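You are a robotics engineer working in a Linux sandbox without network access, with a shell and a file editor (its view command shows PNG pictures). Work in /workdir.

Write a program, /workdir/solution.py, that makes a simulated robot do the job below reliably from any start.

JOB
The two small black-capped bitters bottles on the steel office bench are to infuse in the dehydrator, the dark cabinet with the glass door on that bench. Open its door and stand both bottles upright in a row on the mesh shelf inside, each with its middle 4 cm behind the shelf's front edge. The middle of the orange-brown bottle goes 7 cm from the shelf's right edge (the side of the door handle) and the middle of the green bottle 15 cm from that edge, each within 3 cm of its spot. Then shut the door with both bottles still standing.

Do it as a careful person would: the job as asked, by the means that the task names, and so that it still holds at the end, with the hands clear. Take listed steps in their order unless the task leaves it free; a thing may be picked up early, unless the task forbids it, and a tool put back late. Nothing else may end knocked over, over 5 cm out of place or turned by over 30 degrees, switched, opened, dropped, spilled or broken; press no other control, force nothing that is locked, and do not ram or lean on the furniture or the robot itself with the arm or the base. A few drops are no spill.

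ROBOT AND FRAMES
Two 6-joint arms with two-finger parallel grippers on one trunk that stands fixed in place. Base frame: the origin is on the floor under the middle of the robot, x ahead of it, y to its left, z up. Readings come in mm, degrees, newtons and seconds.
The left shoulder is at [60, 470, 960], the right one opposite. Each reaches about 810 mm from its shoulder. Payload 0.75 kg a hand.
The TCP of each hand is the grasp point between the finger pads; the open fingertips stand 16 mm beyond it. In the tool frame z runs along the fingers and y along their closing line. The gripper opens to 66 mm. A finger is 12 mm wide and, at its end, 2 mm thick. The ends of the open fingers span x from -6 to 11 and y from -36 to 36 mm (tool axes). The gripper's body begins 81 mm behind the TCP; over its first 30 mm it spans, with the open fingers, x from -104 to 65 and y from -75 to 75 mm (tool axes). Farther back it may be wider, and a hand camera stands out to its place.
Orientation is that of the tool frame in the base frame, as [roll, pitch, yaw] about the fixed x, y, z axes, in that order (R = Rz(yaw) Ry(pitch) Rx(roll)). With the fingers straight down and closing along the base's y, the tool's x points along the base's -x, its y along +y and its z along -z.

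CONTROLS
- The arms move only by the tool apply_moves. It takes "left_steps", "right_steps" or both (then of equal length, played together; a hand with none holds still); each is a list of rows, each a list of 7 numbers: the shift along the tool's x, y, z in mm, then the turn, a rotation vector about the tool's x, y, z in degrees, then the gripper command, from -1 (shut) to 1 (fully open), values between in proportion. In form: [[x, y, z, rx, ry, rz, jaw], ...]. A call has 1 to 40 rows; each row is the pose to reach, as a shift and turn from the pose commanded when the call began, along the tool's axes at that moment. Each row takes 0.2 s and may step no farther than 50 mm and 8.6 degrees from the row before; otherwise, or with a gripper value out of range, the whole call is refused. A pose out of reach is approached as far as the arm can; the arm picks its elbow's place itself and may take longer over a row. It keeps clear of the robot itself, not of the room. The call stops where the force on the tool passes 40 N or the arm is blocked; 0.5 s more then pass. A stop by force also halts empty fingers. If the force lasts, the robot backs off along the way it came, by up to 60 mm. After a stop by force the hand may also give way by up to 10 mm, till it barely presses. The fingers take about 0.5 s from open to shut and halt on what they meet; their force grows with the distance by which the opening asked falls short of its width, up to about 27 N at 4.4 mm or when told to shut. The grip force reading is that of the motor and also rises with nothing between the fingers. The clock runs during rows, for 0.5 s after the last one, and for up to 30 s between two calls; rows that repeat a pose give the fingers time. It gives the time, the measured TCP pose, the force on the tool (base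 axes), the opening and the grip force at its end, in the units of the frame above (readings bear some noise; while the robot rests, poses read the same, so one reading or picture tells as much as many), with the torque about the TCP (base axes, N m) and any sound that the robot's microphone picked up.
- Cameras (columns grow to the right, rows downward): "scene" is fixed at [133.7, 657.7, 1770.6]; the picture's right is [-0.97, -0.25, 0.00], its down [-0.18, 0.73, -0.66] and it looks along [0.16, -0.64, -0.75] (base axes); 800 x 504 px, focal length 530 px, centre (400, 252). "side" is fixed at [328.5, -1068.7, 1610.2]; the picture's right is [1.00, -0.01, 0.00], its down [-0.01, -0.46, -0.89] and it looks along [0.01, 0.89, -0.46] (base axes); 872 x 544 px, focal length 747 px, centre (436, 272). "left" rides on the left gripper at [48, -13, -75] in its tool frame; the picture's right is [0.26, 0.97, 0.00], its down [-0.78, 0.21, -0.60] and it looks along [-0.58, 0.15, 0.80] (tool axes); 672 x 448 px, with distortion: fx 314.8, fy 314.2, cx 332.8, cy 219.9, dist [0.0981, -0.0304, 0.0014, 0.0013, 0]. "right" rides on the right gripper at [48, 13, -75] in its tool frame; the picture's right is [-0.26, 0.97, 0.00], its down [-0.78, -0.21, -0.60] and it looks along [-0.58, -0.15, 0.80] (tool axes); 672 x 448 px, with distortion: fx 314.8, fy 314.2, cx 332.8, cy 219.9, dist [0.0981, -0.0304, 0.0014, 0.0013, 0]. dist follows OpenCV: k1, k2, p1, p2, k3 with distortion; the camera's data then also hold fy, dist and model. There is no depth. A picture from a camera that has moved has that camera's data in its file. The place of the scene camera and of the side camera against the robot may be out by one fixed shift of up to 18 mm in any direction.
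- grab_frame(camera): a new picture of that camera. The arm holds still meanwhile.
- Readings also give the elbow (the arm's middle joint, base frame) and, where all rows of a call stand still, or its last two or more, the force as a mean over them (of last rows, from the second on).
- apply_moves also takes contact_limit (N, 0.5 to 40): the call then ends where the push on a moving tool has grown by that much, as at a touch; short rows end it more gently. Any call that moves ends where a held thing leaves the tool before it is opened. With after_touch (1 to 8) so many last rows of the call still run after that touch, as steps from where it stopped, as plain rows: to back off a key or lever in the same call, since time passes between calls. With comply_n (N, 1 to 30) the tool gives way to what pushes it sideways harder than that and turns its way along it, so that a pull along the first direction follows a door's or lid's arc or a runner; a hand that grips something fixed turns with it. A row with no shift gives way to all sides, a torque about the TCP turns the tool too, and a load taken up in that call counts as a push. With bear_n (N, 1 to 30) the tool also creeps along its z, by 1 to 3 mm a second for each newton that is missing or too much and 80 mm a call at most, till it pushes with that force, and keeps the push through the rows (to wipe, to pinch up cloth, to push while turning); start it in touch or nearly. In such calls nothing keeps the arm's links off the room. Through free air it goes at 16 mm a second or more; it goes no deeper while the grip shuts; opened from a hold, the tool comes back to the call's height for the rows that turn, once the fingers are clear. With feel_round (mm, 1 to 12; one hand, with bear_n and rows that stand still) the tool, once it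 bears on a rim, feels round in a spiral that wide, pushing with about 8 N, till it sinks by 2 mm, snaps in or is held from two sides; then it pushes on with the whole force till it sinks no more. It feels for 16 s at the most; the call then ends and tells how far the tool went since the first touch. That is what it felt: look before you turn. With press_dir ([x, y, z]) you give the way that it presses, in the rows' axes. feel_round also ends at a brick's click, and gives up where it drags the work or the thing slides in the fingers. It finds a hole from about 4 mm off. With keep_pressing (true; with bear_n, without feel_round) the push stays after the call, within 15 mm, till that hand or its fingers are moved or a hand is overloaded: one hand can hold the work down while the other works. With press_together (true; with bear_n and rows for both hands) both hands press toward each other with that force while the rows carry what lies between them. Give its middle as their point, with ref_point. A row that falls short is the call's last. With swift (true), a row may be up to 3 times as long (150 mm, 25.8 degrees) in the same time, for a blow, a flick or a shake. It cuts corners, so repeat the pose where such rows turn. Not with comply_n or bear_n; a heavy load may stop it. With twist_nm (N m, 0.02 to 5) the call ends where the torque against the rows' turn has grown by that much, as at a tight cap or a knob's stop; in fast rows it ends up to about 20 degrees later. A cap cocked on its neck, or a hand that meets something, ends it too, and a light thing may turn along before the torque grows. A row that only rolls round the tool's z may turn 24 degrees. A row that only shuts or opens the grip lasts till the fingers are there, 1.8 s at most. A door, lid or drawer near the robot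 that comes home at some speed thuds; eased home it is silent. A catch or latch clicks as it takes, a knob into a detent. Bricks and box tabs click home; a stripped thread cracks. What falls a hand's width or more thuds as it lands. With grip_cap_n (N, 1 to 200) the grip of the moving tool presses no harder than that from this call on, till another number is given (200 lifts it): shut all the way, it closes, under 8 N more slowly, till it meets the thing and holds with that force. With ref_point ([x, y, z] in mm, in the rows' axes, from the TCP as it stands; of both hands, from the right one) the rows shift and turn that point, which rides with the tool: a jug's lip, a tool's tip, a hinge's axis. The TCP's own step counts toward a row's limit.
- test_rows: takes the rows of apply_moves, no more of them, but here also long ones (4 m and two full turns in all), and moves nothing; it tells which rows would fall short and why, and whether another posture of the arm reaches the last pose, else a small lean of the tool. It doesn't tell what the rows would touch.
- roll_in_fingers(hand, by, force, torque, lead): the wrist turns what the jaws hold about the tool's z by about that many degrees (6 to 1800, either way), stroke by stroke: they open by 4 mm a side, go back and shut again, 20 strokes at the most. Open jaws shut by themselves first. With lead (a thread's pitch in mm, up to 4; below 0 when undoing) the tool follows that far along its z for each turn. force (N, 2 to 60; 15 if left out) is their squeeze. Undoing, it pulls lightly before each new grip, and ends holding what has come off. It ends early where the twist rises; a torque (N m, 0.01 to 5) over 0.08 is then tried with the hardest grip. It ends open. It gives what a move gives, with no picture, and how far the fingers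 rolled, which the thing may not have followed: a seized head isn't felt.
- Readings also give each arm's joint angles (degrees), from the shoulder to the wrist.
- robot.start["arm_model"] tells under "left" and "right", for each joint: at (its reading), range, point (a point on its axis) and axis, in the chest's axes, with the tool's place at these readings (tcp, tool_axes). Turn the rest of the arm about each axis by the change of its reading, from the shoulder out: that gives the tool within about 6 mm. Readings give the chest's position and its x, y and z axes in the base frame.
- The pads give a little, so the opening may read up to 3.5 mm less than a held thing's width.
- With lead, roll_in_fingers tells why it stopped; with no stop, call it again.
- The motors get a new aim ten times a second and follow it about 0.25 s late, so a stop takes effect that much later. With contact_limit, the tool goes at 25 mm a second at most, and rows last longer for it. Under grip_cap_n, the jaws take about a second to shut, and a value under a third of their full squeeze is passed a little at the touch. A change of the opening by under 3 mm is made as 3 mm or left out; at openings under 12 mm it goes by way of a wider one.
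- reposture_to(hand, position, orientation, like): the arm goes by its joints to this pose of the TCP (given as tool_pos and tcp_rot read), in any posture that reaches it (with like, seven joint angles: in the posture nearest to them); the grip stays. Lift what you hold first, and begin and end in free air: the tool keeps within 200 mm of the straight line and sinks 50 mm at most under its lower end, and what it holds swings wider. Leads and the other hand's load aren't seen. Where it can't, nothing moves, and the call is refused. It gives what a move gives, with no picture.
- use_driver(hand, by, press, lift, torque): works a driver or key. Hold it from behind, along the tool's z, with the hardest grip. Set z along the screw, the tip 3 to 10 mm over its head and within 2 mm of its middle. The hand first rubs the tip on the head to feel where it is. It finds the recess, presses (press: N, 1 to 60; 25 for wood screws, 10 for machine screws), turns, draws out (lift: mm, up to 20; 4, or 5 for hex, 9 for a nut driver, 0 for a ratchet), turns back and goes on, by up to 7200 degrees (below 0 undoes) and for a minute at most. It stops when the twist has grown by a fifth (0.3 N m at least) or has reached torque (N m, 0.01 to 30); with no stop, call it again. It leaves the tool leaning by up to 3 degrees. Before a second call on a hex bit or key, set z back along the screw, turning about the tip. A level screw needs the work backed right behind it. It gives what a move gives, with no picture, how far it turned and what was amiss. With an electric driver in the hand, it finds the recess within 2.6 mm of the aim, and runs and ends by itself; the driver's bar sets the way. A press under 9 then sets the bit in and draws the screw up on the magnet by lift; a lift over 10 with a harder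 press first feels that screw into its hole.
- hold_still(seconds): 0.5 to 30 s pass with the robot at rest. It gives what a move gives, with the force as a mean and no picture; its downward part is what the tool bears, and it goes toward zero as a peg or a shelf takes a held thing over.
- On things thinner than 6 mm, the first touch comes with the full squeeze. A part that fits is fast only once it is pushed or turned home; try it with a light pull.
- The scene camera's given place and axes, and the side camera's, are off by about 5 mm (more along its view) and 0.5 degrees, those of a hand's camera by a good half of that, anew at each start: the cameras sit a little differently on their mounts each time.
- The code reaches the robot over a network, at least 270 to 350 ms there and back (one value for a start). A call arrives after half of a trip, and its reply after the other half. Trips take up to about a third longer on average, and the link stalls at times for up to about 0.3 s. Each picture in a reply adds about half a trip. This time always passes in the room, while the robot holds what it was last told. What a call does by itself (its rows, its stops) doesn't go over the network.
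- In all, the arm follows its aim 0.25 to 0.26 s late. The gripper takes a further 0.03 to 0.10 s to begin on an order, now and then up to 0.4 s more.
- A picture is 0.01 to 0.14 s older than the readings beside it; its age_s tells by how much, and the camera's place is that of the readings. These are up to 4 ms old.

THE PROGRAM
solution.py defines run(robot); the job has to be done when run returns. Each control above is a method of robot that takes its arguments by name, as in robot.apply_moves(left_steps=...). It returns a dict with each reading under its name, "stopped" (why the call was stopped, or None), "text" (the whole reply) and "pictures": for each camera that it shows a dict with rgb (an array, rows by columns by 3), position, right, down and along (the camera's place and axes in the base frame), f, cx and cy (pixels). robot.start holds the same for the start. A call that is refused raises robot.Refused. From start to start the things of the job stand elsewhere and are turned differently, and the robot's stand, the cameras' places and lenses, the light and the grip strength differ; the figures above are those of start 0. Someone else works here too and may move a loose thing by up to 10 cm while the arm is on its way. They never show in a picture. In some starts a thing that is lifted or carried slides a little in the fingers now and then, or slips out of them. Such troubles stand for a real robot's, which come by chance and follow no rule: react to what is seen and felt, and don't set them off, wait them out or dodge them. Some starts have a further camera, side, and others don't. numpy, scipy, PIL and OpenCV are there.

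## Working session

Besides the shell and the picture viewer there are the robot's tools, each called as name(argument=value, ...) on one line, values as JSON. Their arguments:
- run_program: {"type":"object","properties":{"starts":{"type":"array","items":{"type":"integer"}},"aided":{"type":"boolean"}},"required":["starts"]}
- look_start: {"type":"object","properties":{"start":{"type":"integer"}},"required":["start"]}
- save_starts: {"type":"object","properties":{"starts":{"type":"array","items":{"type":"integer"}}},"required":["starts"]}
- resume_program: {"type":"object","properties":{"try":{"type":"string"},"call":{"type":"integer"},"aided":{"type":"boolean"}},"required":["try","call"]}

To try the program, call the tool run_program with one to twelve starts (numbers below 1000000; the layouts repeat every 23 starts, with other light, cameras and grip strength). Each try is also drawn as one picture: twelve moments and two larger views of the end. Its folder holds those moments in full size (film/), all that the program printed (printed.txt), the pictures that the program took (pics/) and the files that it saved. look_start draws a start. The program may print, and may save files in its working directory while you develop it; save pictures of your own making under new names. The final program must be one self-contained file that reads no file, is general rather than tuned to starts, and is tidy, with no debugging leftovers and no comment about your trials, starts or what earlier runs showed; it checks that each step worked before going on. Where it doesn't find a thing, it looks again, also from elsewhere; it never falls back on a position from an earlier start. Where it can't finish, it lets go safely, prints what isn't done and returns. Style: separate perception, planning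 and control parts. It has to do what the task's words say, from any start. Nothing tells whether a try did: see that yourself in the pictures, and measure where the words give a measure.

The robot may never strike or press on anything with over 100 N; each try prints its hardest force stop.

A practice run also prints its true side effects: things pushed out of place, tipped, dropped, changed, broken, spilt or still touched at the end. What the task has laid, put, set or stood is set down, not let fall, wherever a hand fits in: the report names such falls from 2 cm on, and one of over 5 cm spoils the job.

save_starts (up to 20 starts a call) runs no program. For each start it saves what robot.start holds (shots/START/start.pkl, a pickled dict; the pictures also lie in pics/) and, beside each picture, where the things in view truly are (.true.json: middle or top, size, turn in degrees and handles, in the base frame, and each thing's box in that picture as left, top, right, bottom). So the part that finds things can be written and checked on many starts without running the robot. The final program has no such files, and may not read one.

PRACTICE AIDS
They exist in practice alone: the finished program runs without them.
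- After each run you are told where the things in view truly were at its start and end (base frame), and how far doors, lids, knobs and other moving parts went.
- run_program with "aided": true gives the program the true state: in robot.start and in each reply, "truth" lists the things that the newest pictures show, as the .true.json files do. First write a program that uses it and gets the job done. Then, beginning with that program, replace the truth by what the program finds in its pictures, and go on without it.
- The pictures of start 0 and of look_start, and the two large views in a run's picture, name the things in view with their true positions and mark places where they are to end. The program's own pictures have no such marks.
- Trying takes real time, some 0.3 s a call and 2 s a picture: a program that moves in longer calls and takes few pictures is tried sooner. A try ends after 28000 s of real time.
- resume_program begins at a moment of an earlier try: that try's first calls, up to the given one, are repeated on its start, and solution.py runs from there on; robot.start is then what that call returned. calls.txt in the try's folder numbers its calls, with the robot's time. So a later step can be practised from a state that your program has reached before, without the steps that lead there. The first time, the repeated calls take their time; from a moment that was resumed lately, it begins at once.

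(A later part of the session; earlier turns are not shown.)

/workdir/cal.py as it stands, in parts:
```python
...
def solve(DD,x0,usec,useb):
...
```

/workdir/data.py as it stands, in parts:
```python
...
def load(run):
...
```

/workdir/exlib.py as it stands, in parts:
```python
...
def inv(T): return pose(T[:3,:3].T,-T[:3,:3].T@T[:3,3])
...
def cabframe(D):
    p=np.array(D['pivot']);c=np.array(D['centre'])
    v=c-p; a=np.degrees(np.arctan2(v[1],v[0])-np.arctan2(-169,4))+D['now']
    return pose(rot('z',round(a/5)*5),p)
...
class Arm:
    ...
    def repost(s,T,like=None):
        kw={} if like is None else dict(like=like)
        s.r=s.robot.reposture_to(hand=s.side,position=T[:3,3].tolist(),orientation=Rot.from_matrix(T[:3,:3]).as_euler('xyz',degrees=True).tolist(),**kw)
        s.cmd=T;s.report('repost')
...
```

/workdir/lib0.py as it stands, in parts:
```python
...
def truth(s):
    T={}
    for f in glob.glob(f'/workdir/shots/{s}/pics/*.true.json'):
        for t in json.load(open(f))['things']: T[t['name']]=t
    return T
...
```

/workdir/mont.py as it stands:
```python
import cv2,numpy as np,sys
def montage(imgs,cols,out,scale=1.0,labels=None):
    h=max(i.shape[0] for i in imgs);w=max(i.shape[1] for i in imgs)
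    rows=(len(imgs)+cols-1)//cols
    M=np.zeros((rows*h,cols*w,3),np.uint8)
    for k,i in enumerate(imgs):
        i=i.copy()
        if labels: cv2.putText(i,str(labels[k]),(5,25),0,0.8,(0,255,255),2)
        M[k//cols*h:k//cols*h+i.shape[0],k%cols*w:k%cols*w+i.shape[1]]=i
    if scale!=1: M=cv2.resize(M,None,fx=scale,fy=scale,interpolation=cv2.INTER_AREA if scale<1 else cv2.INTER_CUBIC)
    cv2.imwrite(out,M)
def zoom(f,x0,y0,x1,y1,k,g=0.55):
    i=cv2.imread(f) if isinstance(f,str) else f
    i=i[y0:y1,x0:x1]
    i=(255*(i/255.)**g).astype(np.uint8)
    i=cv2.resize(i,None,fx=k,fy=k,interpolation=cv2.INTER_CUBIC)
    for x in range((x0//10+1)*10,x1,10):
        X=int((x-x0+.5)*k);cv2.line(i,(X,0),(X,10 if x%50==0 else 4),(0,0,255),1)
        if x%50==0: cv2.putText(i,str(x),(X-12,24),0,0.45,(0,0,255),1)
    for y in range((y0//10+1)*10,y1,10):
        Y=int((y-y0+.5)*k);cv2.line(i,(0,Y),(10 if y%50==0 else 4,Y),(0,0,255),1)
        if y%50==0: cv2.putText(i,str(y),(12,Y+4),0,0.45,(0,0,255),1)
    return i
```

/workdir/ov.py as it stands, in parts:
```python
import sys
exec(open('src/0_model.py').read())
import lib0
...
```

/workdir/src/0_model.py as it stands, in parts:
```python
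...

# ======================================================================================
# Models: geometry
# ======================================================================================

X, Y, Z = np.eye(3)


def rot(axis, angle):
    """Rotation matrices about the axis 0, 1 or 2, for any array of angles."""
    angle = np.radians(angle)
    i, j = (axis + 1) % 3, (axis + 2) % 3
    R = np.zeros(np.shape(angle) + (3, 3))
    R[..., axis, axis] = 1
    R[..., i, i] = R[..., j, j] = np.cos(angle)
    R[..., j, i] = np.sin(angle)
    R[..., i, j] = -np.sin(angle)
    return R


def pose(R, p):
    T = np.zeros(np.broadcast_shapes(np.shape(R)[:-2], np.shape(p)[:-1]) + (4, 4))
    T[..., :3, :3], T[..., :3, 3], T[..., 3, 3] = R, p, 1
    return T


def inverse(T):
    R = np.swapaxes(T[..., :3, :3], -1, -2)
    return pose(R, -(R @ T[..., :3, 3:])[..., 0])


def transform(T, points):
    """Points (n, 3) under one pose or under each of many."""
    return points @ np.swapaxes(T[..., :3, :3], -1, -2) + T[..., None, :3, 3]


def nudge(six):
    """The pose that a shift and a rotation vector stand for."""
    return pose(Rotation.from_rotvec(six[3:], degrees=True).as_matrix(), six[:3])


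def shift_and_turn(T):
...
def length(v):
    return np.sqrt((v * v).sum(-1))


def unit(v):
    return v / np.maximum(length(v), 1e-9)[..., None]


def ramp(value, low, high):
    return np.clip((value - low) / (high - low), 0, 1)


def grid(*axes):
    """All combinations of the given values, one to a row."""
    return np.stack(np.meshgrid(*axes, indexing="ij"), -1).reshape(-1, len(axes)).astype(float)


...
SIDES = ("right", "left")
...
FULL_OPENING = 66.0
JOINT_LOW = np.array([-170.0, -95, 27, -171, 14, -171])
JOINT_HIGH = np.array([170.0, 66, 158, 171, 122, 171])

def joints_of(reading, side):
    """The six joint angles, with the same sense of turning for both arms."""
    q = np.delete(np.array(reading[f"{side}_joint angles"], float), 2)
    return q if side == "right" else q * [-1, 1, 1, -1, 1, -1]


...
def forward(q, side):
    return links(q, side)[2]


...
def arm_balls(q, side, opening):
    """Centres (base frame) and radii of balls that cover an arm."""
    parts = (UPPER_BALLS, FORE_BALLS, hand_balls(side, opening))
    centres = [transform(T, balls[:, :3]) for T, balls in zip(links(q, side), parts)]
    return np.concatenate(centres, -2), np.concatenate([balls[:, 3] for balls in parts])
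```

View /workdir/v/a.png

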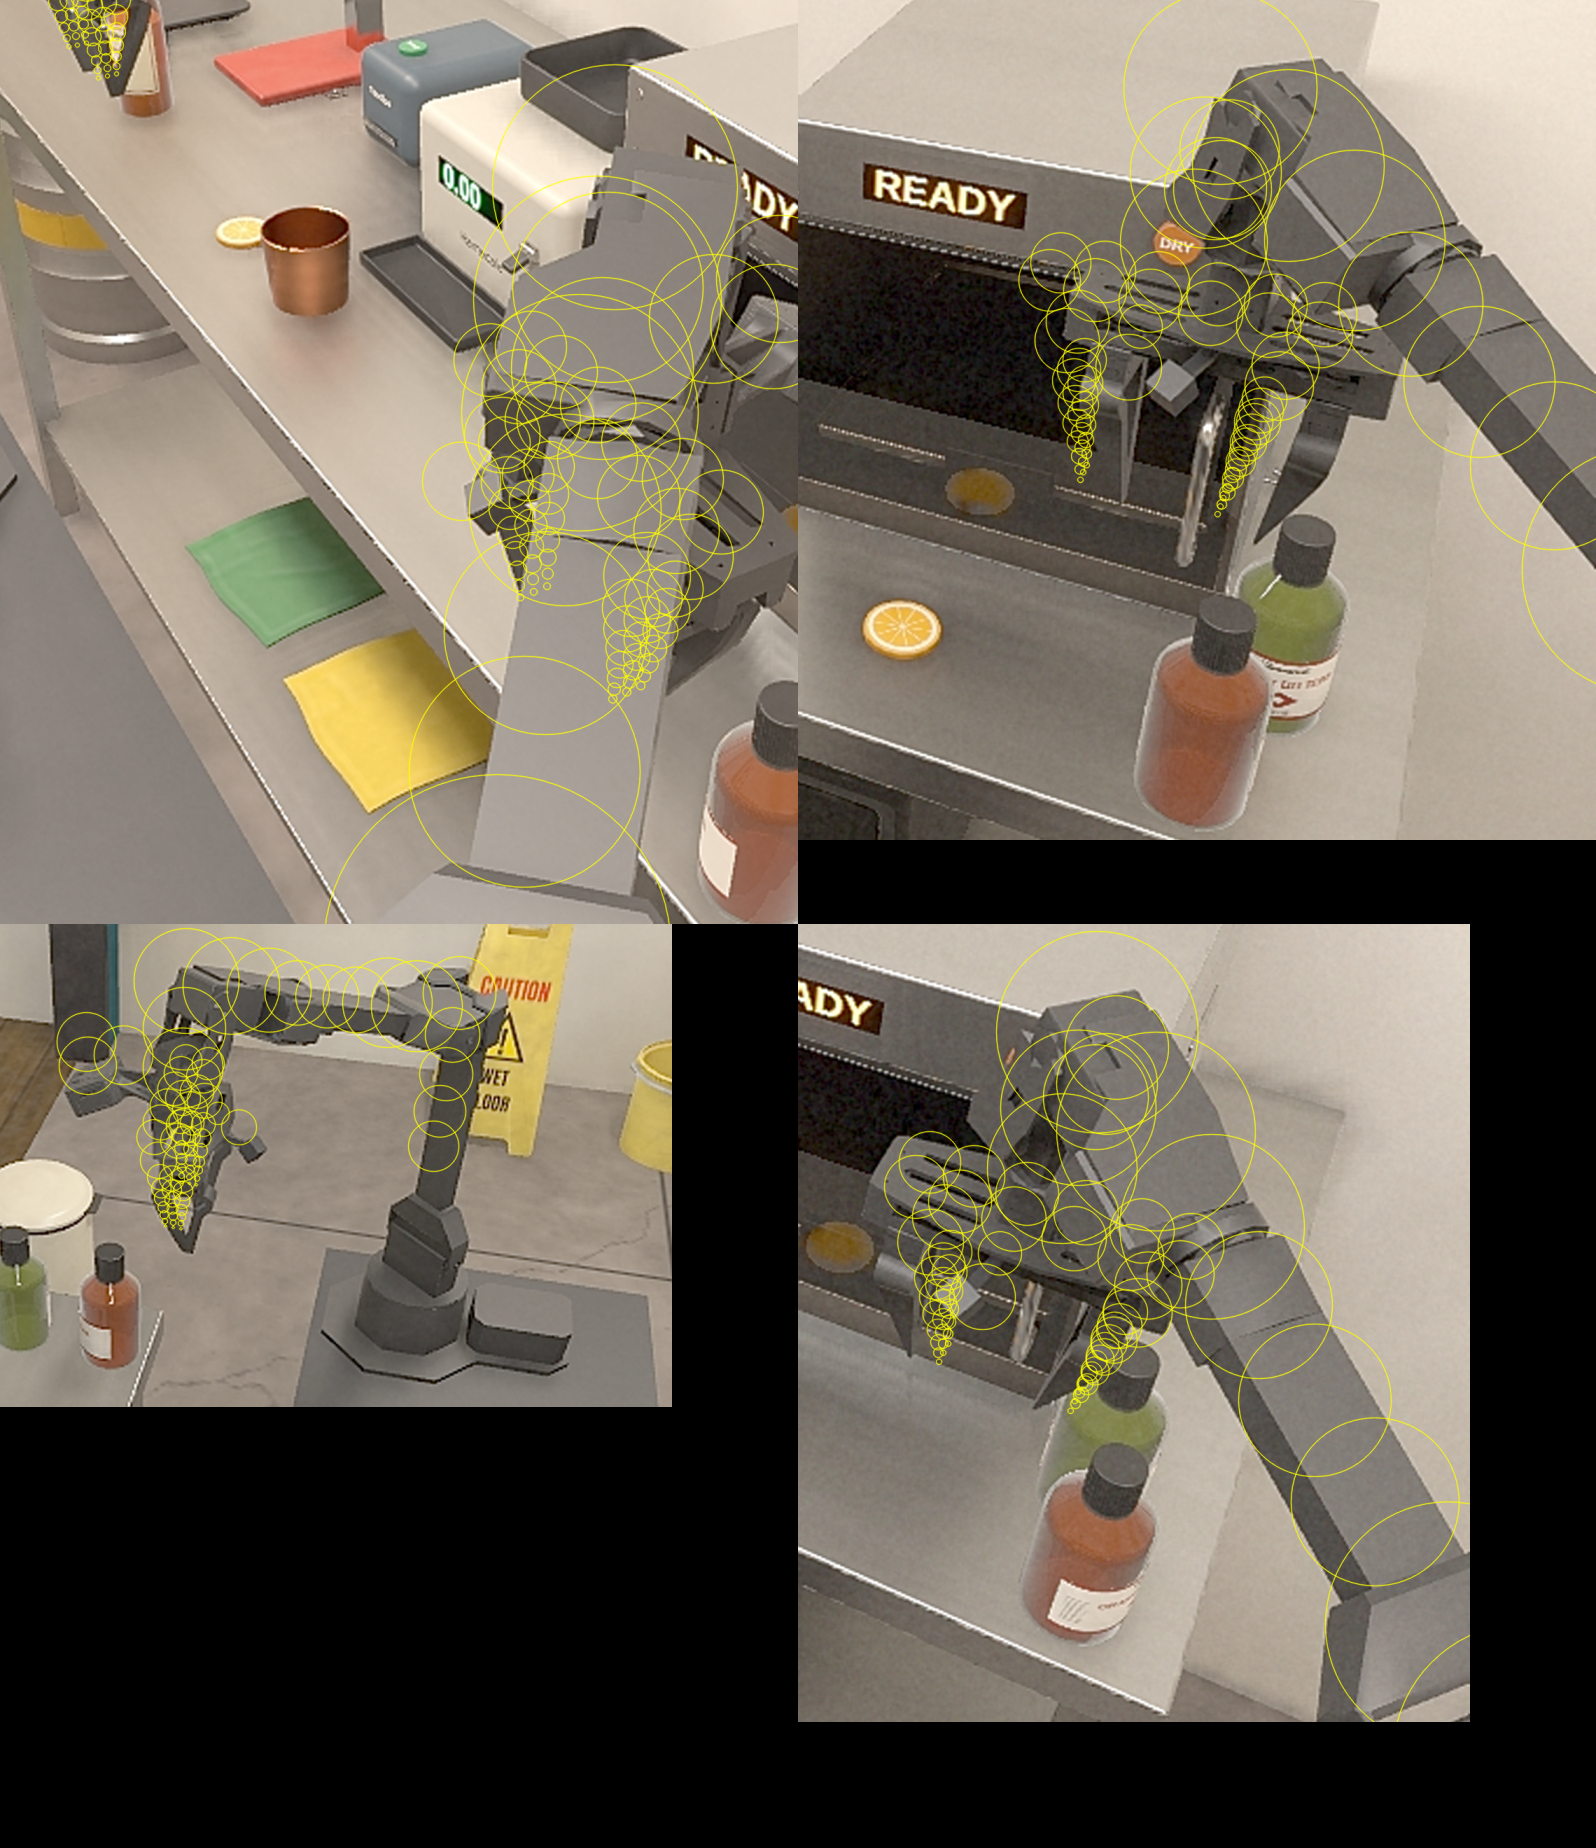

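```bash
cd /workdir; python - <<'E'
s=open('src/0_model.py').read()
s=s.replace('''JOINT_LOW = np.array([-170.0, -95, 27, -171, 14, -171])
JOINT_HIGH = np.array([170.0, 66, 158, 171, 122, 171])''','''JOINT_LOW = np.array([-170.0, -100, 20, -174, 10, -174])
JOINT_HIGH = np.array([170.0, 69, 166, 174, 125, 174])''')
s+='''

# ======================================================================================
# Models: dehydrator and bottles
# ======================================================================================

BENCH_HEIGHT = 900.0
BENCH_FRONT, BENCH_RIGHT = -185.0, -465.0
MIDDLE = -166.0
SHELF_HEIGHT, SHELF_FRONT, SHELF_RIGHT = 60.0, 25.0, -316.0
RIM_TOP, TAB_TOP, CEILING = 73.0, 91.5, 260.0
DOOR_WIDTH = 334.0
HANDLE, HANDLE_RADIUS = np.array([-34.0, -306, 0]), 5.2

# Boxes are given as [lowest corner, highest corner].
CABINET_BOXES = np.array([
    [[1, -335.4, CEILING], [410, 3.4, 329]],            # hood with the control panel
    [[12, -335, 0], [400, -326, CEILING]],              # right wall
    [[12, -6, 0], [400, 3, CEILING]],                   # left wall
    [[12, -335, 0], [400, 3, 31]],                      # floor
    [[335, -335, 0], [400, 3, CEILING]],                # back wall
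    [[15, -205.5, 61], [29, -126.5, TAB_TOP]],          # the shelf's pull tab
    [[26.8, -311, 60], [31, -21, RIM_TOP]],             # its front rim
    [[26.8, -316, 60], [325, -307, RIM_TOP]],           # its right rim
], float)
KEEP_OUT_BOXES = np.array([
    [[-7, -280, 281], [1, -252, 309]],                  # the DRY key
    [[-130, 30, 0], [500, 1500, 220]],                  # the things left of the cabinet
    [[480, -2000, 0], [600, 2000, 1000]],               # the wall behind it
], float)
DOOR_BOX = np.array([[0, -DOOR_WIDTH, 12], [8, 2.5, 258]], float)
HANDLE_BOXES = np.array([
    [[-39, -311, 85], [-29, -301, 188]],
    [[-34, -311, 180], [0, -301, 190]],
    [[-34, -311, 80], [0, -301, 90]],
], float)

COLOURS = ("orange", "green")
SPOT = {"orange": np.array([SHELF_FRONT + 40, SHELF_RIGHT + 70, SHELF_HEIGHT]),
        "green": np.array([SHELF_FRONT + 40, SHELF_RIGHT + 150, SHELF_HEIGHT])}
SPOT_TOLERANCE = 30.0
BODY_RADIUS, SHOULDER_FOOT = 34.0, 92.0
CAP_RADIUS, CAP_FOOT, CAP_TOP = 15.7, 114.0, 145.0


def door_pose(angle):
    return pose(rot(2, -np.asarray(angle, float)), np.zeros(3))


def box_distance(points, box):
    beyond = np.maximum(box[0] - points, points - box[1])
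    return length(np.maximum(beyond, 0)) + np.minimum(beyond.max(-1), 0)


@dataclass
class Bottle:
    """A bottle: the middle of its base, and the direction from there to its cap."""
    foot: np.ndarray
    axis: np.ndarray = field(default_factory=Z.copy)

    @property
    def upright(self):
        return self.axis[2] > 0.95

    @property
    def on_shelf(self):
        return self.foot[0] > SHELF_FRONT and -326 < self.foot[1] < -6 and self.foot[2] > SHELF_HEIGHT - 15

    def at(self, height):
        return self.foot + np.multiply.outer(height, self.axis)

    def under(self, T):
        return Bottle(transform(T, self.foot[None])[0], T[:3, :3] @ self.axis)

    def ring(self, height, radius, count):
        first = unit(np.cross(self.axis, X if abs(self.axis[0]) < 0.7 else Y))
        turn = np.linspace(0, 2 * np.pi, count, endpoint=False)[:, None]
        return self.at(height) + radius * (np.cos(turn) * first + np.sin(turn) * np.cross(self.axis, first))

    def balls(self):
        """Balls (x, y, z, radius) that fill the bottle."""
        core = np.c_[self.at(np.array([34.0, 56, 78, 116, 129])), [BODY_RADIUS] * 3 + [CAP_RADIUS] * 2]
        base = np.c_[self.ring(4, BODY_RADIUS - 4, 16), np.full(16, 4)]
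        top = np.c_[self.ring(CAP_TOP - 3, CAP_RADIUS - 3, 6), np.full(6, 3)]
        return np.vstack([core, base, top])

    def distance(self, points):
        height = (points - self.foot) @ self.axis
        radial = length(points - self.at(height))

        def drum(radius, low, high):
            out = np.stack([radial - radius, np.maximum(low - height, height - high)], -1)
            return length(np.maximum(out, 0)) + np.minimum(out.max(-1), 0)

        slope = unit(np.array([CAP_FOOT - SHOULDER_FOOT, BODY_RADIUS - CAP_RADIUS]))
        shoulder = (radial - BODY_RADIUS) * slope[0] + (height - SHOULDER_FOOT) * slope[1]
        body = np.maximum(drum(BODY_RADIUS, 0, CAP_FOOT), shoulder)
        return np.minimum(body, drum(CAP_RADIUS, CAP_FOOT, CAP_TOP))
'''
open('src/0_model.py','w').write(s)
E
cat > src/1_perception.py <<'E'


# ======================================================================================
# Perception: pictures
# ======================================================================================

SHADE = 0
LAYER = {"orange": 1, "green": 2}


def white_balance(rgb):
    """Channel gains that make the mostly grey room come out grey."""
    rgb = rgb.reshape(-1, 3).astype(float)
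    mean = rgb.mean(1)
    usable = (mean > 50) & (mean < 230)
    if usable.sum() < 1000:
        return np.ones(3)
    return 1 / np.median(rgb[usable] / mean[usable, None], axis=0)


class View:
    """One picture. Calibration.place sets where its camera is in the cabinet frame."""

    def __init__(self, camera, picture, reading, gains):
        self.camera = camera
        self.joints = {side: joints_of(reading, side) for side in SIDES}
        self.openings = {side: reading[f"{side}_grip_width"] for side in SIDES}
        axes = np.array([picture["right"], picture["down"], picture["along"]], float).T
        self.given = pose(Rotation.from_matrix(axes).as_matrix(), picture["position"])
        self.focal = np.array([picture["f"], picture.get("fy", picture["f"])], float)
        self.centre = np.array([picture["cx"], picture["cy"]], float)
        self.dist = np.array(picture.get("dist", np.zeros(5)), float)
        self.pose, self.zoom, self.robot_depth = None, 1.0, None

        rgb = (picture["rgb"] * gains).astype(np.float32)
        self.size = np.array(rgb.shape[1::-1])
        red, green, blue = np.moveaxis(rgb, -1, 0)
        layers = [np.sqrt(rgb.mean(2) + 4), (red - green) / 12, (2 * green - red - blue) / 12]
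        self.layers = np.array([cv2.GaussianBlur(layer, (0, 0), 0.8) for layer in layers])
        smooth = cv2.GaussianBlur(rgb, (0, 0), 1.2)
        redness, yellowness = np.moveaxis(-np.diff(np.log(smooth + 6), axis=2), -1, 0)
        self.tint = {"orange": ramp(redness, 0.25, 0.5) * ramp(yellowness, 0.05, 0.25),
                     "green": ramp(yellowness, 0.25, 0.5) * ramp(redness, 0.1, -0.02)}
        self.black = ramp(smooth.max(2), 95, 60) * (1 - self.tint["orange"] - self.tint["green"])

    @property
    def eye(self):
        return self.pose[:3, 3]

    def pixels(self, local, zoom=None):
        """Pixels of points in the camera's frame; points out of its sight land far outside."""
        depth = np.maximum(local[..., 2], 1.0)
        x, y = local[..., 0] / depth, local[..., 1] / depth
        r = x * x + y * y
        unseen = (r > 2.5) | (local[..., 2] < 5)
        if self.dist.any():
            k1, k2, p1, p2, k3 = self.dist
            gain = 1 + r * (k1 + r * (k2 + r * k3))
            x, y = (x * gain + 2 * p1 * x * y + p2 * (r + 2 * x * x),
                    y * gain + 2 * p2 * x * y + p1 * (r + 2 * y * y))
        uv = np.stack([x, y], -1) * self.focal * (zoom or self.zoom) + self.centre
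        return np.where(unseen[..., None], -1000.0, uv)

    def project(self, points):
        return self.pixels((points - self.eye) @ self.pose[:3, :3])

    def inside(self, uv):
        return ((uv > 3) & (uv < self.size - 4)).all(-1)

    def index(self, uv, step=1):
        """Row and column of pixels, in a picture that is smaller by the given step."""
        uv = (np.clip(uv + 0.5, 0, self.size - 1) / step).astype(int)
        return uv[..., 1], uv[..., 0]

    def cover_with(self, centres, radii):
        """Note how far the camera sees before it meets one of these balls (the robot's arms)."""
        columns, rows = (np.arange(0, n, 4) + 1.5 for n in self.size)
        matrix = np.diag([*self.focal, 1.0])
        matrix[:2, 2] = self.centre
        flat = cv2.undistortPoints(grid(rows, columns)[:, None, ::-1].copy(), matrix, self.dist)[:, 0]
        local = (centres - self.eye) @ self.pose[:3, :3]
        keep = length(local) > radii + 3
        along = unit(np.c_[flat, np.ones(len(flat))]) @ local[keep].T
        hit = (along > 0) & (length(local[keep]) ** 2 - along ** 2 < radii[keep] ** 2)
        self.robot_depth = np.where(hit, along, np.inf).min(1).reshape(len(rows), len(columns))

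    def in_sight(self, points):
        """Whether points lie in the picture and in front of the robot's arms."""
        uv = self.project(points)
        return self.inside(uv) & (length(points - self.eye) < self.robot_depth[self.index(uv, 4)])


def behind_box(eye, points, box):
    ray = eye - points + 1e-6
    first, second = (box[0] + 1.5 - points) / ray, (box[1] - 1.5 - points) / ray
    near, far = np.minimum(first, second).max(-1), np.maximum(first, second).min(-1)
    return (near < far) & (far > 0) & (near < 1)


def hidden(eye, points, door, bottles):
    """Whether the cabinet, its door or one of these bottles lies between the points and the eye."""
    turn = rot(2, -door)
    result = behind_box(eye @ turn, points @ turn, DOOR_BOX)
    for box in CABINET_BOXES:
        result |= behind_box(eye, points, box)
    ray = eye - points
    for ball in (ball for bottle in bottles for ball in bottle.balls()):
        part = np.clip(((ball[:3] - points) * ray).sum(-1) / (ray * ray).sum(-1), 0, 1)
        result |= length(points + part[..., None] * ray - ball[:3]) < ball[3] + 3
    return result


# ======================================================================================
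# Perception: outlines and their match with a picture
# ======================================================================================

@dataclass
class Outline:
    """Sample points on edges that a picture should show."""
    point: np.ndarray
    tangent: np.ndarray
    rise: np.ndarray        # toward the side where the layer is brighter; zero if unknown
    layer: np.ndarray
    faces: np.ndarray       # normals of the two faces that meet at the edge
    on_door: np.ndarray

    def __len__(self):
        return len(self.point)

    def __getitem__(self, chosen):
        return Outline(*(column[chosen] for column in vars(self).values()))

    @staticmethod
    def joined(parts):
        return Outline(*map(np.concatenate, zip(*(vars(part).values() for part in parts))))

    @staticmethod
    def of(point, tangent, rise=(0, 0, 0), layer=SHADE, faces=(-X, -X), on_door=False):
        n = len(point)
        return Outline(point, np.broadcast_to(tangent, (n, 3)), np.broadcast_to(rise, (n, 3)),
                       np.full(n, layer), np.broadcast_to(faces, (n, 2, 3)), np.full(n, on_door))

    @staticmethod
    def line(start, end, count, **kind):
        start, end = np.array(start, float), np.array(end, float)
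        part = (np.arange(count)[:, None] + 0.5) / count
        return Outline.of(start + part * (end - start), unit(end - start), **kind)

    def turned(self, angle):
        """The outline with its samples on the door opened further by this angle."""
        turn = rot(2, -angle * self.on_door)
        point, tangent, rise = ((turn @ v[..., None])[..., 0] for v in (self.point, self.tangent, self.rise))
        return replace(self, point=point, tangent=tangent, rise=rise, faces=self.faces @ np.swapaxes(turn, 1, 2))

    def facing(self, eye):
        """For each sample and both its faces, the cosine between normal and line of sight."""
        return (self.faces * unit(eye[..., None, :] - self.point)[..., None, :]).sum(-1)

    def in_picture(self, view):
        """Pixels, normals and expected signs of the brightness step."""
        uv = view.project(self.point)
        tangent = view.project(self.point + 0.5 * self.tangent) - uv
        normal = unit(np.c_[-tangent[:, 1], tangent[:, 0]])
        return uv, normal, np.sign(((view.project(self.point + 0.5 * self.rise) - uv) * normal).sum(1))


def housing_outline():
    """The cabinet's outer edges, with the display and the key on its panel."""
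    line = Outline.line
    right, left, top, back = -335.4, 3.4, 328.5, 410
    parts = [line([1, right + 6, top], [1, left - 6, top], 24, faces=(-X, Z)),
             line([back, right + 6, top], [back, left - 6, top], 16, faces=(X, Z)),
             line([1, right + 9, 260.8], [1, left - 9, 260.8], 30, rise=Z),
             line([1, -60.2, 308.5], [1, -169.9, 308.5], 14, rise=Z),
             line([1, -60.2, 283], [1, -169.9, 283], 14, rise=-Z),
             line([1, -60.2, 285], [1, -60.2, 306.5], 5, rise=Y),
             line([1, -169.9, 285], [1, -169.9, 306.5], 5, rise=-Y)]
    for y, out in ((right, -Y), (left, Y)):
        parts += [line([8, y, top], [back - 8, y, top], 20, faces=(out, Z)),
                  line([8, y, 260.8], [back - 8, y, 260.8], 16, faces=(out, out)),
                  line([20, y, 0.5], [back - 20, y, 0.5], 12, faces=(out, out)),
                  line([1, y, 266], [1, y, 325], 7, faces=(-X, out)),
                  line([back, y, 266], [back, y, 325], 4, faces=(X, out)),
                  line([400, y, 10], [400, y, 250], 8, faces=(X, out))]
    radial = rot(0, np.arange(0, 360, 20)) @ Y
    parts.append(Outline.of([-4.5, -266, 295] + 13.6 * radial, np.cross(X, radial), -radial, LAYER["orange"]))
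    return Outline.joined(parts)


def interior_outline():
    """What the open door lays bare: sill, walls, the shelf's rim and tab, and the fan."""
    line = Outline.line
    parts = [line([12.2, -316, 31.1], [12.2, -16, 31.1], 26, rise=-Z),
             line([15, -201, TAB_TOP], [15, -131, TAB_TOP], 8),
             line([15, -201, 61.2], [15, -131, 61.2], 8, rise=Z)]
    for side in (1, -1):
        wall, near, far = MIDDLE + side * np.array([159.8, 50, 135])
        parts += [line([12.2, wall, 45], [12.2, wall, 250], 20, rise=side * Y),
                  line([26.8, near, 73.1], [26.8, far, 73.1], 10, rise=-Z),
                  line([26.8, near, 62], [26.8, far, 62], 10, rise=Z)]
    for arm in rot(0, np.arange(0, 360, 90)) @ Y:
        for out in (np.cross(X, arm), -np.cross(X, arm)):
            edge = np.array([331.9, MIDDLE, 170]) + 13.9 * out
            parts.append(line(edge + 18 * arm, edge + 55 * arm, 3, rise=-out))
    return Outline.joined(parts)


def door_outline(eye, angle):
    """The edges of the door and of its handle against what lies behind them."""
    parts = []
    for x, face in ((1.5, -X), (7.5, X)):
        for start, end, out in (([x, -333.5, 20], [x, -333.5, 250], -Y), ([x, 2.5, 20], [x, 2.5, 250], Y),
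                                ([x, -10, 12.2], [x, -325, 12.2], -Z), ([x, -10, 258], [x, -325, 258], Z)):
            if angle > 10 or out[2] <= 0:
                parts.append(Outline.line(start, end, 20, faces=(face, out), on_door=True))
    sheet = Outline.joined(parts).turned(angle)
    parts = [sheet[sheet.facing(eye).prod(1) < 0]]
    toward = unit((eye @ rot(2, -angle) - HANDLE) * [1, 1, 0])
    for out in (np.cross(toward, Z), np.cross(Z, toward)):
        edge = HANDLE + HANDLE_RADIUS * out
        bar = Outline.line(edge + 98 * Z, edge + 170 * Z, 8, rise=-out, faces=(toward, toward), on_door=True)
        parts.append(bar.turned(angle))
    return Outline.joined(parts)


HOUSING, INTERIOR = housing_outline(), interior_outline()
CAP_PROFILE = ((CAP_FOOT, CAP_RADIUS), (CAP_TOP - 1.5, CAP_RADIUS), (CAP_TOP, CAP_RADIUS - 1.5))
LIQUID_PROFILE = ((64, 31), (93, 31))


def bottle_outline(bottle, colour, eye):
    """The edge of the black cap, and the sides of the liquid above the label."""
    rings = np.vstack([bottle.ring(height, radius, 48) for height, radius in CAP_PROFILE])
    sight = unit(bottle.at(130) - eye)
    across = unit(np.cross(sight, bottle.axis))
    flat = (rings - eye) @ np.c_[across, np.cross(sight, across)] / ((rings - eye) @ sight)[:, None]
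    hull = rings[cv2.convexHull(flat.astype(np.float32), returnPoints=False)[:, 0]]
    hull = np.vstack([hull, hull[:1]])
    run = np.r_[0, np.cumsum(length(np.diff(hull, axis=0)))]
    marks = np.linspace(0, run[-1], 48, endpoint=False)
    point, further = (np.stack([np.interp(marks + d, run, v) for v in hull.T], 1) for d in (0, 0.5))
    outward = point - bottle.at(130)
    parts = [Outline.of(point, unit(further - point), unit(outward - np.outer(outward @ sight, sight)))]

    (low, radius), (high, _) = LIQUID_PROFILE
    toward = np.cross(across, bottle.axis)
    lean = radius / max((eye - bottle.foot) @ toward, radius + 1)
    for side in (1, -1):
        out = lean * toward + side * np.sqrt(1 - lean ** 2) * across
        parts.append(Outline.line(bottle.at(low) + radius * out, bottle.at(high) + radius * out, 8,
                                  rise=-out, layer=LAYER[colour]))
    return Outline.joined(parts)


def match_edges(view, outline, reach):
    """For each sample the pixel of the best edge along its normal, the normal, and whether there is one."""
    uv, normal, sign = outline.in_picture(view)
    offsets = np.arange(-reach - 1, reach + 1.01, 0.25)
    probes = uv[:, None] + normal[:, None] * offsets[:, None]
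    layer = np.broadcast_to(outline.layer[:, None], probes.shape[:2])
    values = map_coordinates(view.layers, [layer, probes[..., 1], probes[..., 0]], order=1, mode="nearest")
    step, offsets = values[:, 4:] - values[:, :-4], offsets[2:-2]
    step = np.where(sign[:, None] == 0, np.abs(step), step * sign[:, None])
    peak = np.zeros(step.shape, bool)
    peak[:, 1:-1] = (step[:, 1:-1] >= step[:, :-2]) & (step[:, 1:-1] > step[:, 2:]) & (step[:, 1:-1] > 0.2)
    best = np.argmax(peak * np.sqrt(np.abs(step)) * np.exp(-0.7 * (offsets / reach) ** 2), 1)
    return uv + normal * offsets[best, None], normal, peak.any(1) & view.inside(uv)


def edge_scores(view, outline, shifted, blur):
    """How well the outline lies on the picture's edges, for each of many guesses of its pixels."""
    _, normal, sign = outline.in_picture(view)
    smooth = np.array([cv2.GaussianBlur(layer, (0, 0), blur) for layer in view.layers])
    down, right = np.gradient(smooth * blur, axis=(1, 2))
    at = (outline.layer, *view.index(shifted))
    step = right[at] * normal[:, 0] + down[at] * normal[:, 1]
    step = np.where(sign == 0, 0.7 * np.abs(step), step * sign)
    return (np.tanh(step / 0.6) * view.inside(shifted)).sum(-1)


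def slopes(function, at, step=0.01):
    """The function's value, and its derivatives along a further, last axis."""
    value = function(at)
    return value, np.stack([(function(at + step * e) - value) / step for e in np.eye(len(at))], -1)


def fit_outline(view, outline, lay, count, noise, tries):
    """Find the unknowns, each with a standard normal prior, that lay an outline on the picture.

    lay(unknowns) places the view and returns the outline as it would then lie.
    Returns the unknowns, their information matrix and the number of samples that agree.
    """
    def pixels(unknowns):
        points = lay(unknowns).point
        return view.project(points)

    uv, jacobian = slopes(pixels, np.zeros(count))
    jacobian = jacobian * (np.abs(jacobian).max((1, 2)) < 2000)[:, None, None]
    spread = np.median(length(jacobian.reshape(len(uv), -1)))
    starts = np.zeros((1, count))
    if spread > 1.5:
        _, _, directions = np.linalg.svd(jacobian.reshape(-1, count), full_matrices=False)
        draws = np.random.default_rng(0).normal(size=(int(min(600 * spread, 8000)), len(directions[:6])))
        guesses = np.vstack([starts, 1.1 * draws @ directions[:6]])
        shifted = uv + np.moveaxis(jacobian @ guesses.T, -1, 0)
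        scores = edge_scores(view, lay(starts[0]), shifted, np.clip(spread / 5, 1.2, 2.5))
        scores -= 0.002 * len(uv) * (guesses ** 2).sum(1)
        starts = guesses[np.argsort(-scores)[:tries]]

    results = []
    for unknowns in starts:
        for reach in (8, 5, 3, 2, 2) if spread > 4 else (4, 2.5, 2):
            target, normal, found = match_edges(view, lay(unknowns), reach)
            miss, slope = slopes(lambda u: ((pixels(u) - target) * normal).sum(1), unknowns)
            found &= np.abs(slope).max(1) < 2000
            miss, slope, step = miss[found], slope[found], np.zeros(count)
            for _ in range(4):
                weight = 1 / (1 + ((miss + slope @ step) / (reach / 3.5)) ** 2) / noise ** 2
                information = np.eye(count) + slope.T @ (slope * weight[:, None])
                step = -np.linalg.solve(information, unknowns + slope.T @ (weight * miss))
            unknowns = unknowns + step
        agreeing = np.exp(-(miss + slope @ step) ** 2).sum()
        results.append((agreeing - 0.5 * unknowns @ unknowns, unknowns, information, agreeing))
    _, unknowns, information, agreeing = max(results, key=lambda result: result[0])
    lay(unknowns)
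    return unknowns, information, agreeing


# ======================================================================================
# Perception: the cabinet, and the errors of joints and cameras
# ======================================================================================

class Calibration:
    """A Kalman filter for the cabinet's place, the door's angle, and the errors of joints and cameras."""

    PLACE, DOOR = np.arange(4), 4
    JOINTS = {"right": np.arange(5, 11), "left": np.arange(11, 17)}
    CAMERA = {name: np.arange(17 + 7 * k, 24 + 7 * k) for k, name in enumerate(SIDES + ("scene", "side"))}
    JOINT_DRIFT = np.array([0.05, 0.08, 0.08, 0.2, 0.2, 0.15])

    def __init__(self, x, y, yaw):
        self.state = np.zeros(45)
        self.state[self.PLACE] = x, y, BENCH_HEIGHT, yaw
        joints = [0.6, 0.8, 0.8, 2.8, 2.5, 1.5]
        on_hand, fixed = [2.2] * 3 + [0.35] * 3 + [0.012], [10] * 3 + [0.45] * 3 + [0.012]
        self.covariance = np.diag(np.square([15, 15, 1, 2.5, 0.2] + 2 * joints + 2 * on_hand + 2 * fixed))

    @property
    def door(self):
        return float(self.state[self.DOOR])

    def cabinet(self, state=None):
        """The cabinet frame in the base frame."""
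        place = (self.state if state is None else state)[self.PLACE]
        return pose(rot(2, place[3]), place[:3])

    def offsets(self, side):
        """What has to be added to an arm's joint readings."""
        return self.state[self.JOINTS[side]]

    def hand(self, side, joints):
        """The true pose of a hand in the cabinet frame."""
        return inverse(self.cabinet()) @ forward(joints + self.offsets(side), side)

    def arm(self, side, joints, opening):
        """Balls that cover an arm, in the cabinet frame."""
        centres, radii = arm_balls(joints + self.offsets(side), side, opening)
        return transform(inverse(self.cabinet()), centres), radii

    def expect_door(self, angle, doubt):
        self.state[self.DOOR] = angle
        self.covariance[self.DOOR], self.covariance[:, self.DOOR] = 0, 0
        self.covariance[self.DOOR, self.DOOR] = doubt ** 2

    def loosen(self, side, factor=1.0):
        """Allow for the change of the joints' errors with posture and load."""
        joints = self.JOINTS[side]
        self.covariance[joints, joints] += (factor * self.JOINT_DRIFT) ** 2

    def place(self, view, state=None):
        state = self.state if state is None else state
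        T, errors = view.given, state[self.CAMERA[view.camera]]
        if view.camera in SIDES:
            q = view.joints[view.camera]
            read, true = forward(np.array([q, q + state[self.JOINTS[view.camera]]]), view.camera)
            T = true @ inverse(read) @ T
        view.pose, view.zoom = inverse(self.cabinet(state)) @ T @ nudge(errors[:6]), 1 + errors[6]

    def prepare(self, view):
        """Place a view and mark what the arms hide in it."""
        self.place(view)
        centres, radii = [], []
        for side in SIDES:
            balls = self.arm(side, view.joints[side], view.openings[side])
            centres.append(balls[0])
            radii.append(balls[1] + (3 if side == view.camera else 8))
        view.cover_with(np.vstack(centres), np.concatenate(radii))

    def expected_outline(self, view, bottles):
        """The cabinet's edges that a view should show."""
        parts = [HOUSING, door_outline(view.eye, self.door)] + [INTERIOR] * (self.door > 30)
        outline = Outline.joined(parts)
        shown = (outline.facing(view.eye).max(1) > 0.12) | outline.on_door
        shown &= view.in_sight(outline.point) & ~hidden(view.eye, outline.point, self.door, bottles)
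        return outline[shown]

    def absorb(self, view, bottles=(), tries=5):
        """Learn from the cabinet's edges in a view. Returns how many samples agree; 0 if it fails."""
        self.prepare(view)
        outline = self.expected_outline(view, bottles)
        if len(outline) < 30:
            return 0
        used = np.r_[self.PLACE, self.DOOR, self.CAMERA[view.camera], self.JOINTS.get(view.camera, [])].astype(int)
        root = np.linalg.cholesky(self.covariance[np.ix_(used, used)])
        gain = np.linalg.solve(root, self.covariance[used]).T

        def lay(unknowns):
            state = self.state + gain @ unknowns
            self.place(view, state)
            return outline.turned(state[self.DOOR] - self.door)

        noise = 1.5 if view.camera in SIDES else 3.0
        unknowns, information, agreeing = fit_outline(view, outline, lay, len(used), noise, tries)
        good = agreeing > max(22, 0.4 * len(outline)) and unknowns @ unknowns < 45
        if good:
            self.state = self.state + gain @ unknowns
            self.covariance = self.covariance - gain @ (np.eye(len(used)) - np.linalg.inv(information)) @ gain.T
        self.prepare(view)
        return agreeing if good else 0


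def edge_maps(view):
    """For twelve directions, at half size: how near a straight edge across that direction is."""
    down, right = np.gradient(view.layers[SHADE])
    maps = []
    for angle in np.arange(12) * np.pi / 12:
        across = np.abs(right * np.cos(angle) + down * np.sin(angle))
        along = np.abs(down * np.cos(angle) - right * np.sin(angle))
        edges = cv2.GaussianBlur(ramp(across - 2.5 * along, 0.03, 0.25).astype(np.float32), (0, 0), 1.5)
        near = cv2.GaussianBlur(cv2.dilate(edges, np.ones((7, 7)))[::2, ::2], (0, 0), 1.2)
        maps.append(near - cv2.blur(near, (31, 31)))
    return np.array(maps)


def cabinet_guesses(views, count):
    """The likeliest places (x, y, yaw) of the cabinet, by its edges in the fixed cameras' views."""
    outline = HOUSING[HOUSING.layer == SHADE][::3]
    maps = [edge_maps(view) for view in views]
    spots = grid(np.arange(320, 800, 12), np.arange(-450, 650, 12))
    places, scores = [], []
    for yaw in np.arange(-66, 67, 3):
        cabinets = pose(rot(2, yaw), np.c_[spots, np.full(len(spots), BENCH_HEIGHT)])
        score = np.zeros(len(spots))
        for view, edges in zip(views, maps):
            T = inverse(view.given) @ cabinets
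            uv = view.pixels(transform(T, outline.point))
            tangent = view.pixels(transform(T, outline.point + outline.tangent)) - uv
            direction = np.round(np.arctan2(tangent[..., 0], -tangent[..., 1]) / np.pi * 12).astype(int) % 12
            shown = view.inside(uv) & (outline.facing(inverse(T)[:, :3, 3]).max(-1) > 0.1)
            score += (edges[(direction, *view.index(uv, 2))] * shown).sum(1)
        places.append(np.c_[spots, np.full(len(spots), yaw)])
        scores.append(score)
    places, scores, best = np.vstack(places), np.concatenate(scores), []
    for _ in range(count):
        best.append(places[scores.argmax()])
        scores[length((places - best[-1]) / [35, 35, 10]) < 1] = -np.inf
    return best


def find_cabinet(views):
    """Calibrations that explain the fixed cameras' views, the best first."""
    found = []
    for guess in cabinet_guesses(views, 6):
        calibration = Calibration(*guess)
        support = sum(calibration.absorb(view, tries=3) for view in views)
        if support:
            found.append((support, calibration))
    return [calibration for _, calibration in sorted(found, key=lambda pair: -pair[0])]
E
cat > dev.py <<'E'
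import glob,pickle,time,sys,types
import numpy as np
np.set_printoptions(precision=1,suppress=True,linewidth=200)
_src=''.join(open(f).read() for f in sorted(glob.glob('/workdir/src/[0-8]_*.py')))
open('/workdir/prog.py','w').write(_src)
from prog import *
import prog,lib0
from mont import montage
def drawo(view,rgb,outl,k=1,g=.6):
    im=(255*(rgb[...,::-1]/255.)**g).astype(np.uint8).copy()
    if k!=1: im=cv2.resize(im,None,fx=k,fy=k,interpolation=cv2.INTER_CUBIC)
    for o in outl:
        if not len(o): continue
        t,n,f=match_edges(view,o,2);uv=view.project(o.point);ok=f&(np.abs(((uv-t)*n).sum(1))<1)
        for u,a in zip(uv,ok): cv2.circle(im,tuple((((u+.5)*k-.5)*4).astype(int)),4,(0,255,0) if a else (0,0,255),-1,cv2.LINE_AA,2)
    return im
def sviews(st,cams): return [View(c,st['pictures'][c],st,white_balance(st['pictures'][c]['rgb'])) for c in cams]
def truecab(s):
    C=lib0.cabframe(lib0.truth(s)['dehydrator door']);return np.array([C[0,3],C[1,3],np.degrees(np.arctan2(C[1,0],C[0,0]))]),C
E
cat > t1.py <<'E'
from dev import *
ims=[];R={}
full=Outline.joined([HOUSING])
for s in range(40):
    st=lib0.start(s);t,C=truecab(s)
    for cam in ('scene','side'):
        v,=sviews(st,[cam]);c=Calibration(*t);c.covariance[[0,1,3],[0,1,3]]=[1,1,.01]
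        a=c.absorb(v);o=c.expected_outline(v,[])
        print(s,cam,round(a),len(o),c.state[c.CAMERA[cam]]*[1,1,1,1,1,1,100],end=' | ' if cam=='scene' else '\n')
        if s in (0,4,9,13,15,21): ims.append(drawo(v,st['pictures'][cam]['rgb'],[o]))
montage(ims[:6],2,'v/a.png',1)
E
time python t1.py | head -20
```

```text
0 scene 216 296 [ -4.5 -10.6   1.7   0.6  -0.1   0.1   0.2] | 0 side 151 281 [ 4.9 -1.5 -1.  -0.2  0.2  0.3 -0. ]
1 scene 170 268 [-6.4 -7.6 -0.5 -0.1  0.   0.2  0.3] | 1 side 120 177 [  1.4 -10.5  -1.4   0.1  -0.    0.1   0.1]
2 scene 140 224 [ -0.8 -11.9   4.5  -0.1   0.2  -0.    1. ] | 2 side 135 172 [ 5.5 -4.8 -3.4 -0.2  0.2  0.1 -0.2]
3 scene 165 253 [ 4.7 -6.1 -0.5 -0.2  0.3 -0.1  0.1] | 3 side 88 141 [-2.9 -1.2  0.1 -0.1  0.2  0.2 -0.2]
4 scene 92 158 [-4.6 -9.8  0.9 -0.  -0.3 -0.3 -0.1] | 4 side 133 201 [ 5.5 -2.5 -7.1 -0.1  0.2  0.2 -0.9]
5 scene 150 235 [-10.3  -6.2  -2.   -0.1  -0.3  -0.   -0.3] | 5 side 133 175 [ -1.4 -11.    2.1  -0.    0.   -0.2   0.6]
6 scene 168 238 [ 3.7 -0.9 -1.1 -0.1  0.2 -0.1  0. ] | 6 side 168 255 [ 2.9 -6.9  0.6  0.2  0.1  0.1  0.1]
7 scene 121 203 [ 3.4 -7.2  1.6  0.3  0.1  0.1  0.3] | 7 side 157 185 [ 8.3 -0.9 -5.9  0.   0.3 -0.  -0.8]
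8 scene 158 255 [ 2.1 -0.4 -5.4 -0.2  0.   0.4 -0.8] | 8 side 84 180 [ 4.  -4.2  0.6 -0.1 -0.2 -0.4  0.4]
9 scene 129 192 [-3.5  4.  -1.7 -0.2 -0.1  0.1 -0.3] | 9 side 108 229 [-0.6 -9.5  4.  -0.2 -0.1 -0.3  0.5]
10 scene 161 200 [-6.4 -5.9 -2.5  0.  -0.3  0.  -0.1] | 10 side 103 186 [-9.4 -6.9  3.2  0.1  0.  -0.1  0. ]
11 scene 107 162 [-3.7 -6.4  0.9  0.2 -0.4 -0.1 -0.1] | 11 side 141 187 [-1.2 -9.1 -0.4 -0.2 -0.   0.1  0.3]
12 scene 169 256 [ 3.6 -9.9  0.7 -0.   0.2  0.1  0.1] | 12 side 119 164 [ 5.1 -5.6 -5.2  0.2  0.2  0.  -0.7]
13 scene 214 294 [-3.9 -0.7  1.4 -0.   0.   0.1  0.1] | 13 side 135 222 [11.2 -8.3 -4.9  0.1  0.  -0.1 -0.6]
14 scene 131 244 [-8.4 -5.   2.3 -0.  -0.1 -0.3  0.5] | 14 side 98 141 [14.5 -6.4 -0.1  0.1  0.6 -0.  -0.2]
15 scene 113 157 [-3.5 -6.3 -2.2  0.3 -0.1  0.3 -0.3] | 15 side 93 134 [ 5.4 -1.  -4.1  0.   0.2 -0.1 -0.7]
16 scene 103 136 [-5.2 -4.  -0.1  0.  -0.2  0.1 -0. ] | 16 side 87 183 [ 7.7 -7.2  0.9 -0.1 -0.2  0.   0.6]
17 scene 82 140 [-0.5  1.9 -1.7  0.  -0.4 -0.1 -0.4] | 17 side 123 231 [-2.6 -4.6 -7.1 -0.1 -0.4 -0.2 -0.9]
18 scene 200 296 [-6.8 -3.5 -2.2 -0.1 -0.2  0.1 -0.3] | 18 side 137 188 [-1.2 -8.4  2.7 -0.3  0.1 -0.2  0.7]
19 scene 150 183 [-10.6 -12.3  -1.8   0.1  -0.5   0.1   0. ] | 19 side 123 227 [ -5.  -11.    3.6   0.3   0.2   0.1   0.1]
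real	0m18.844s
user	0m31.826s
sys	0m2.028s
```

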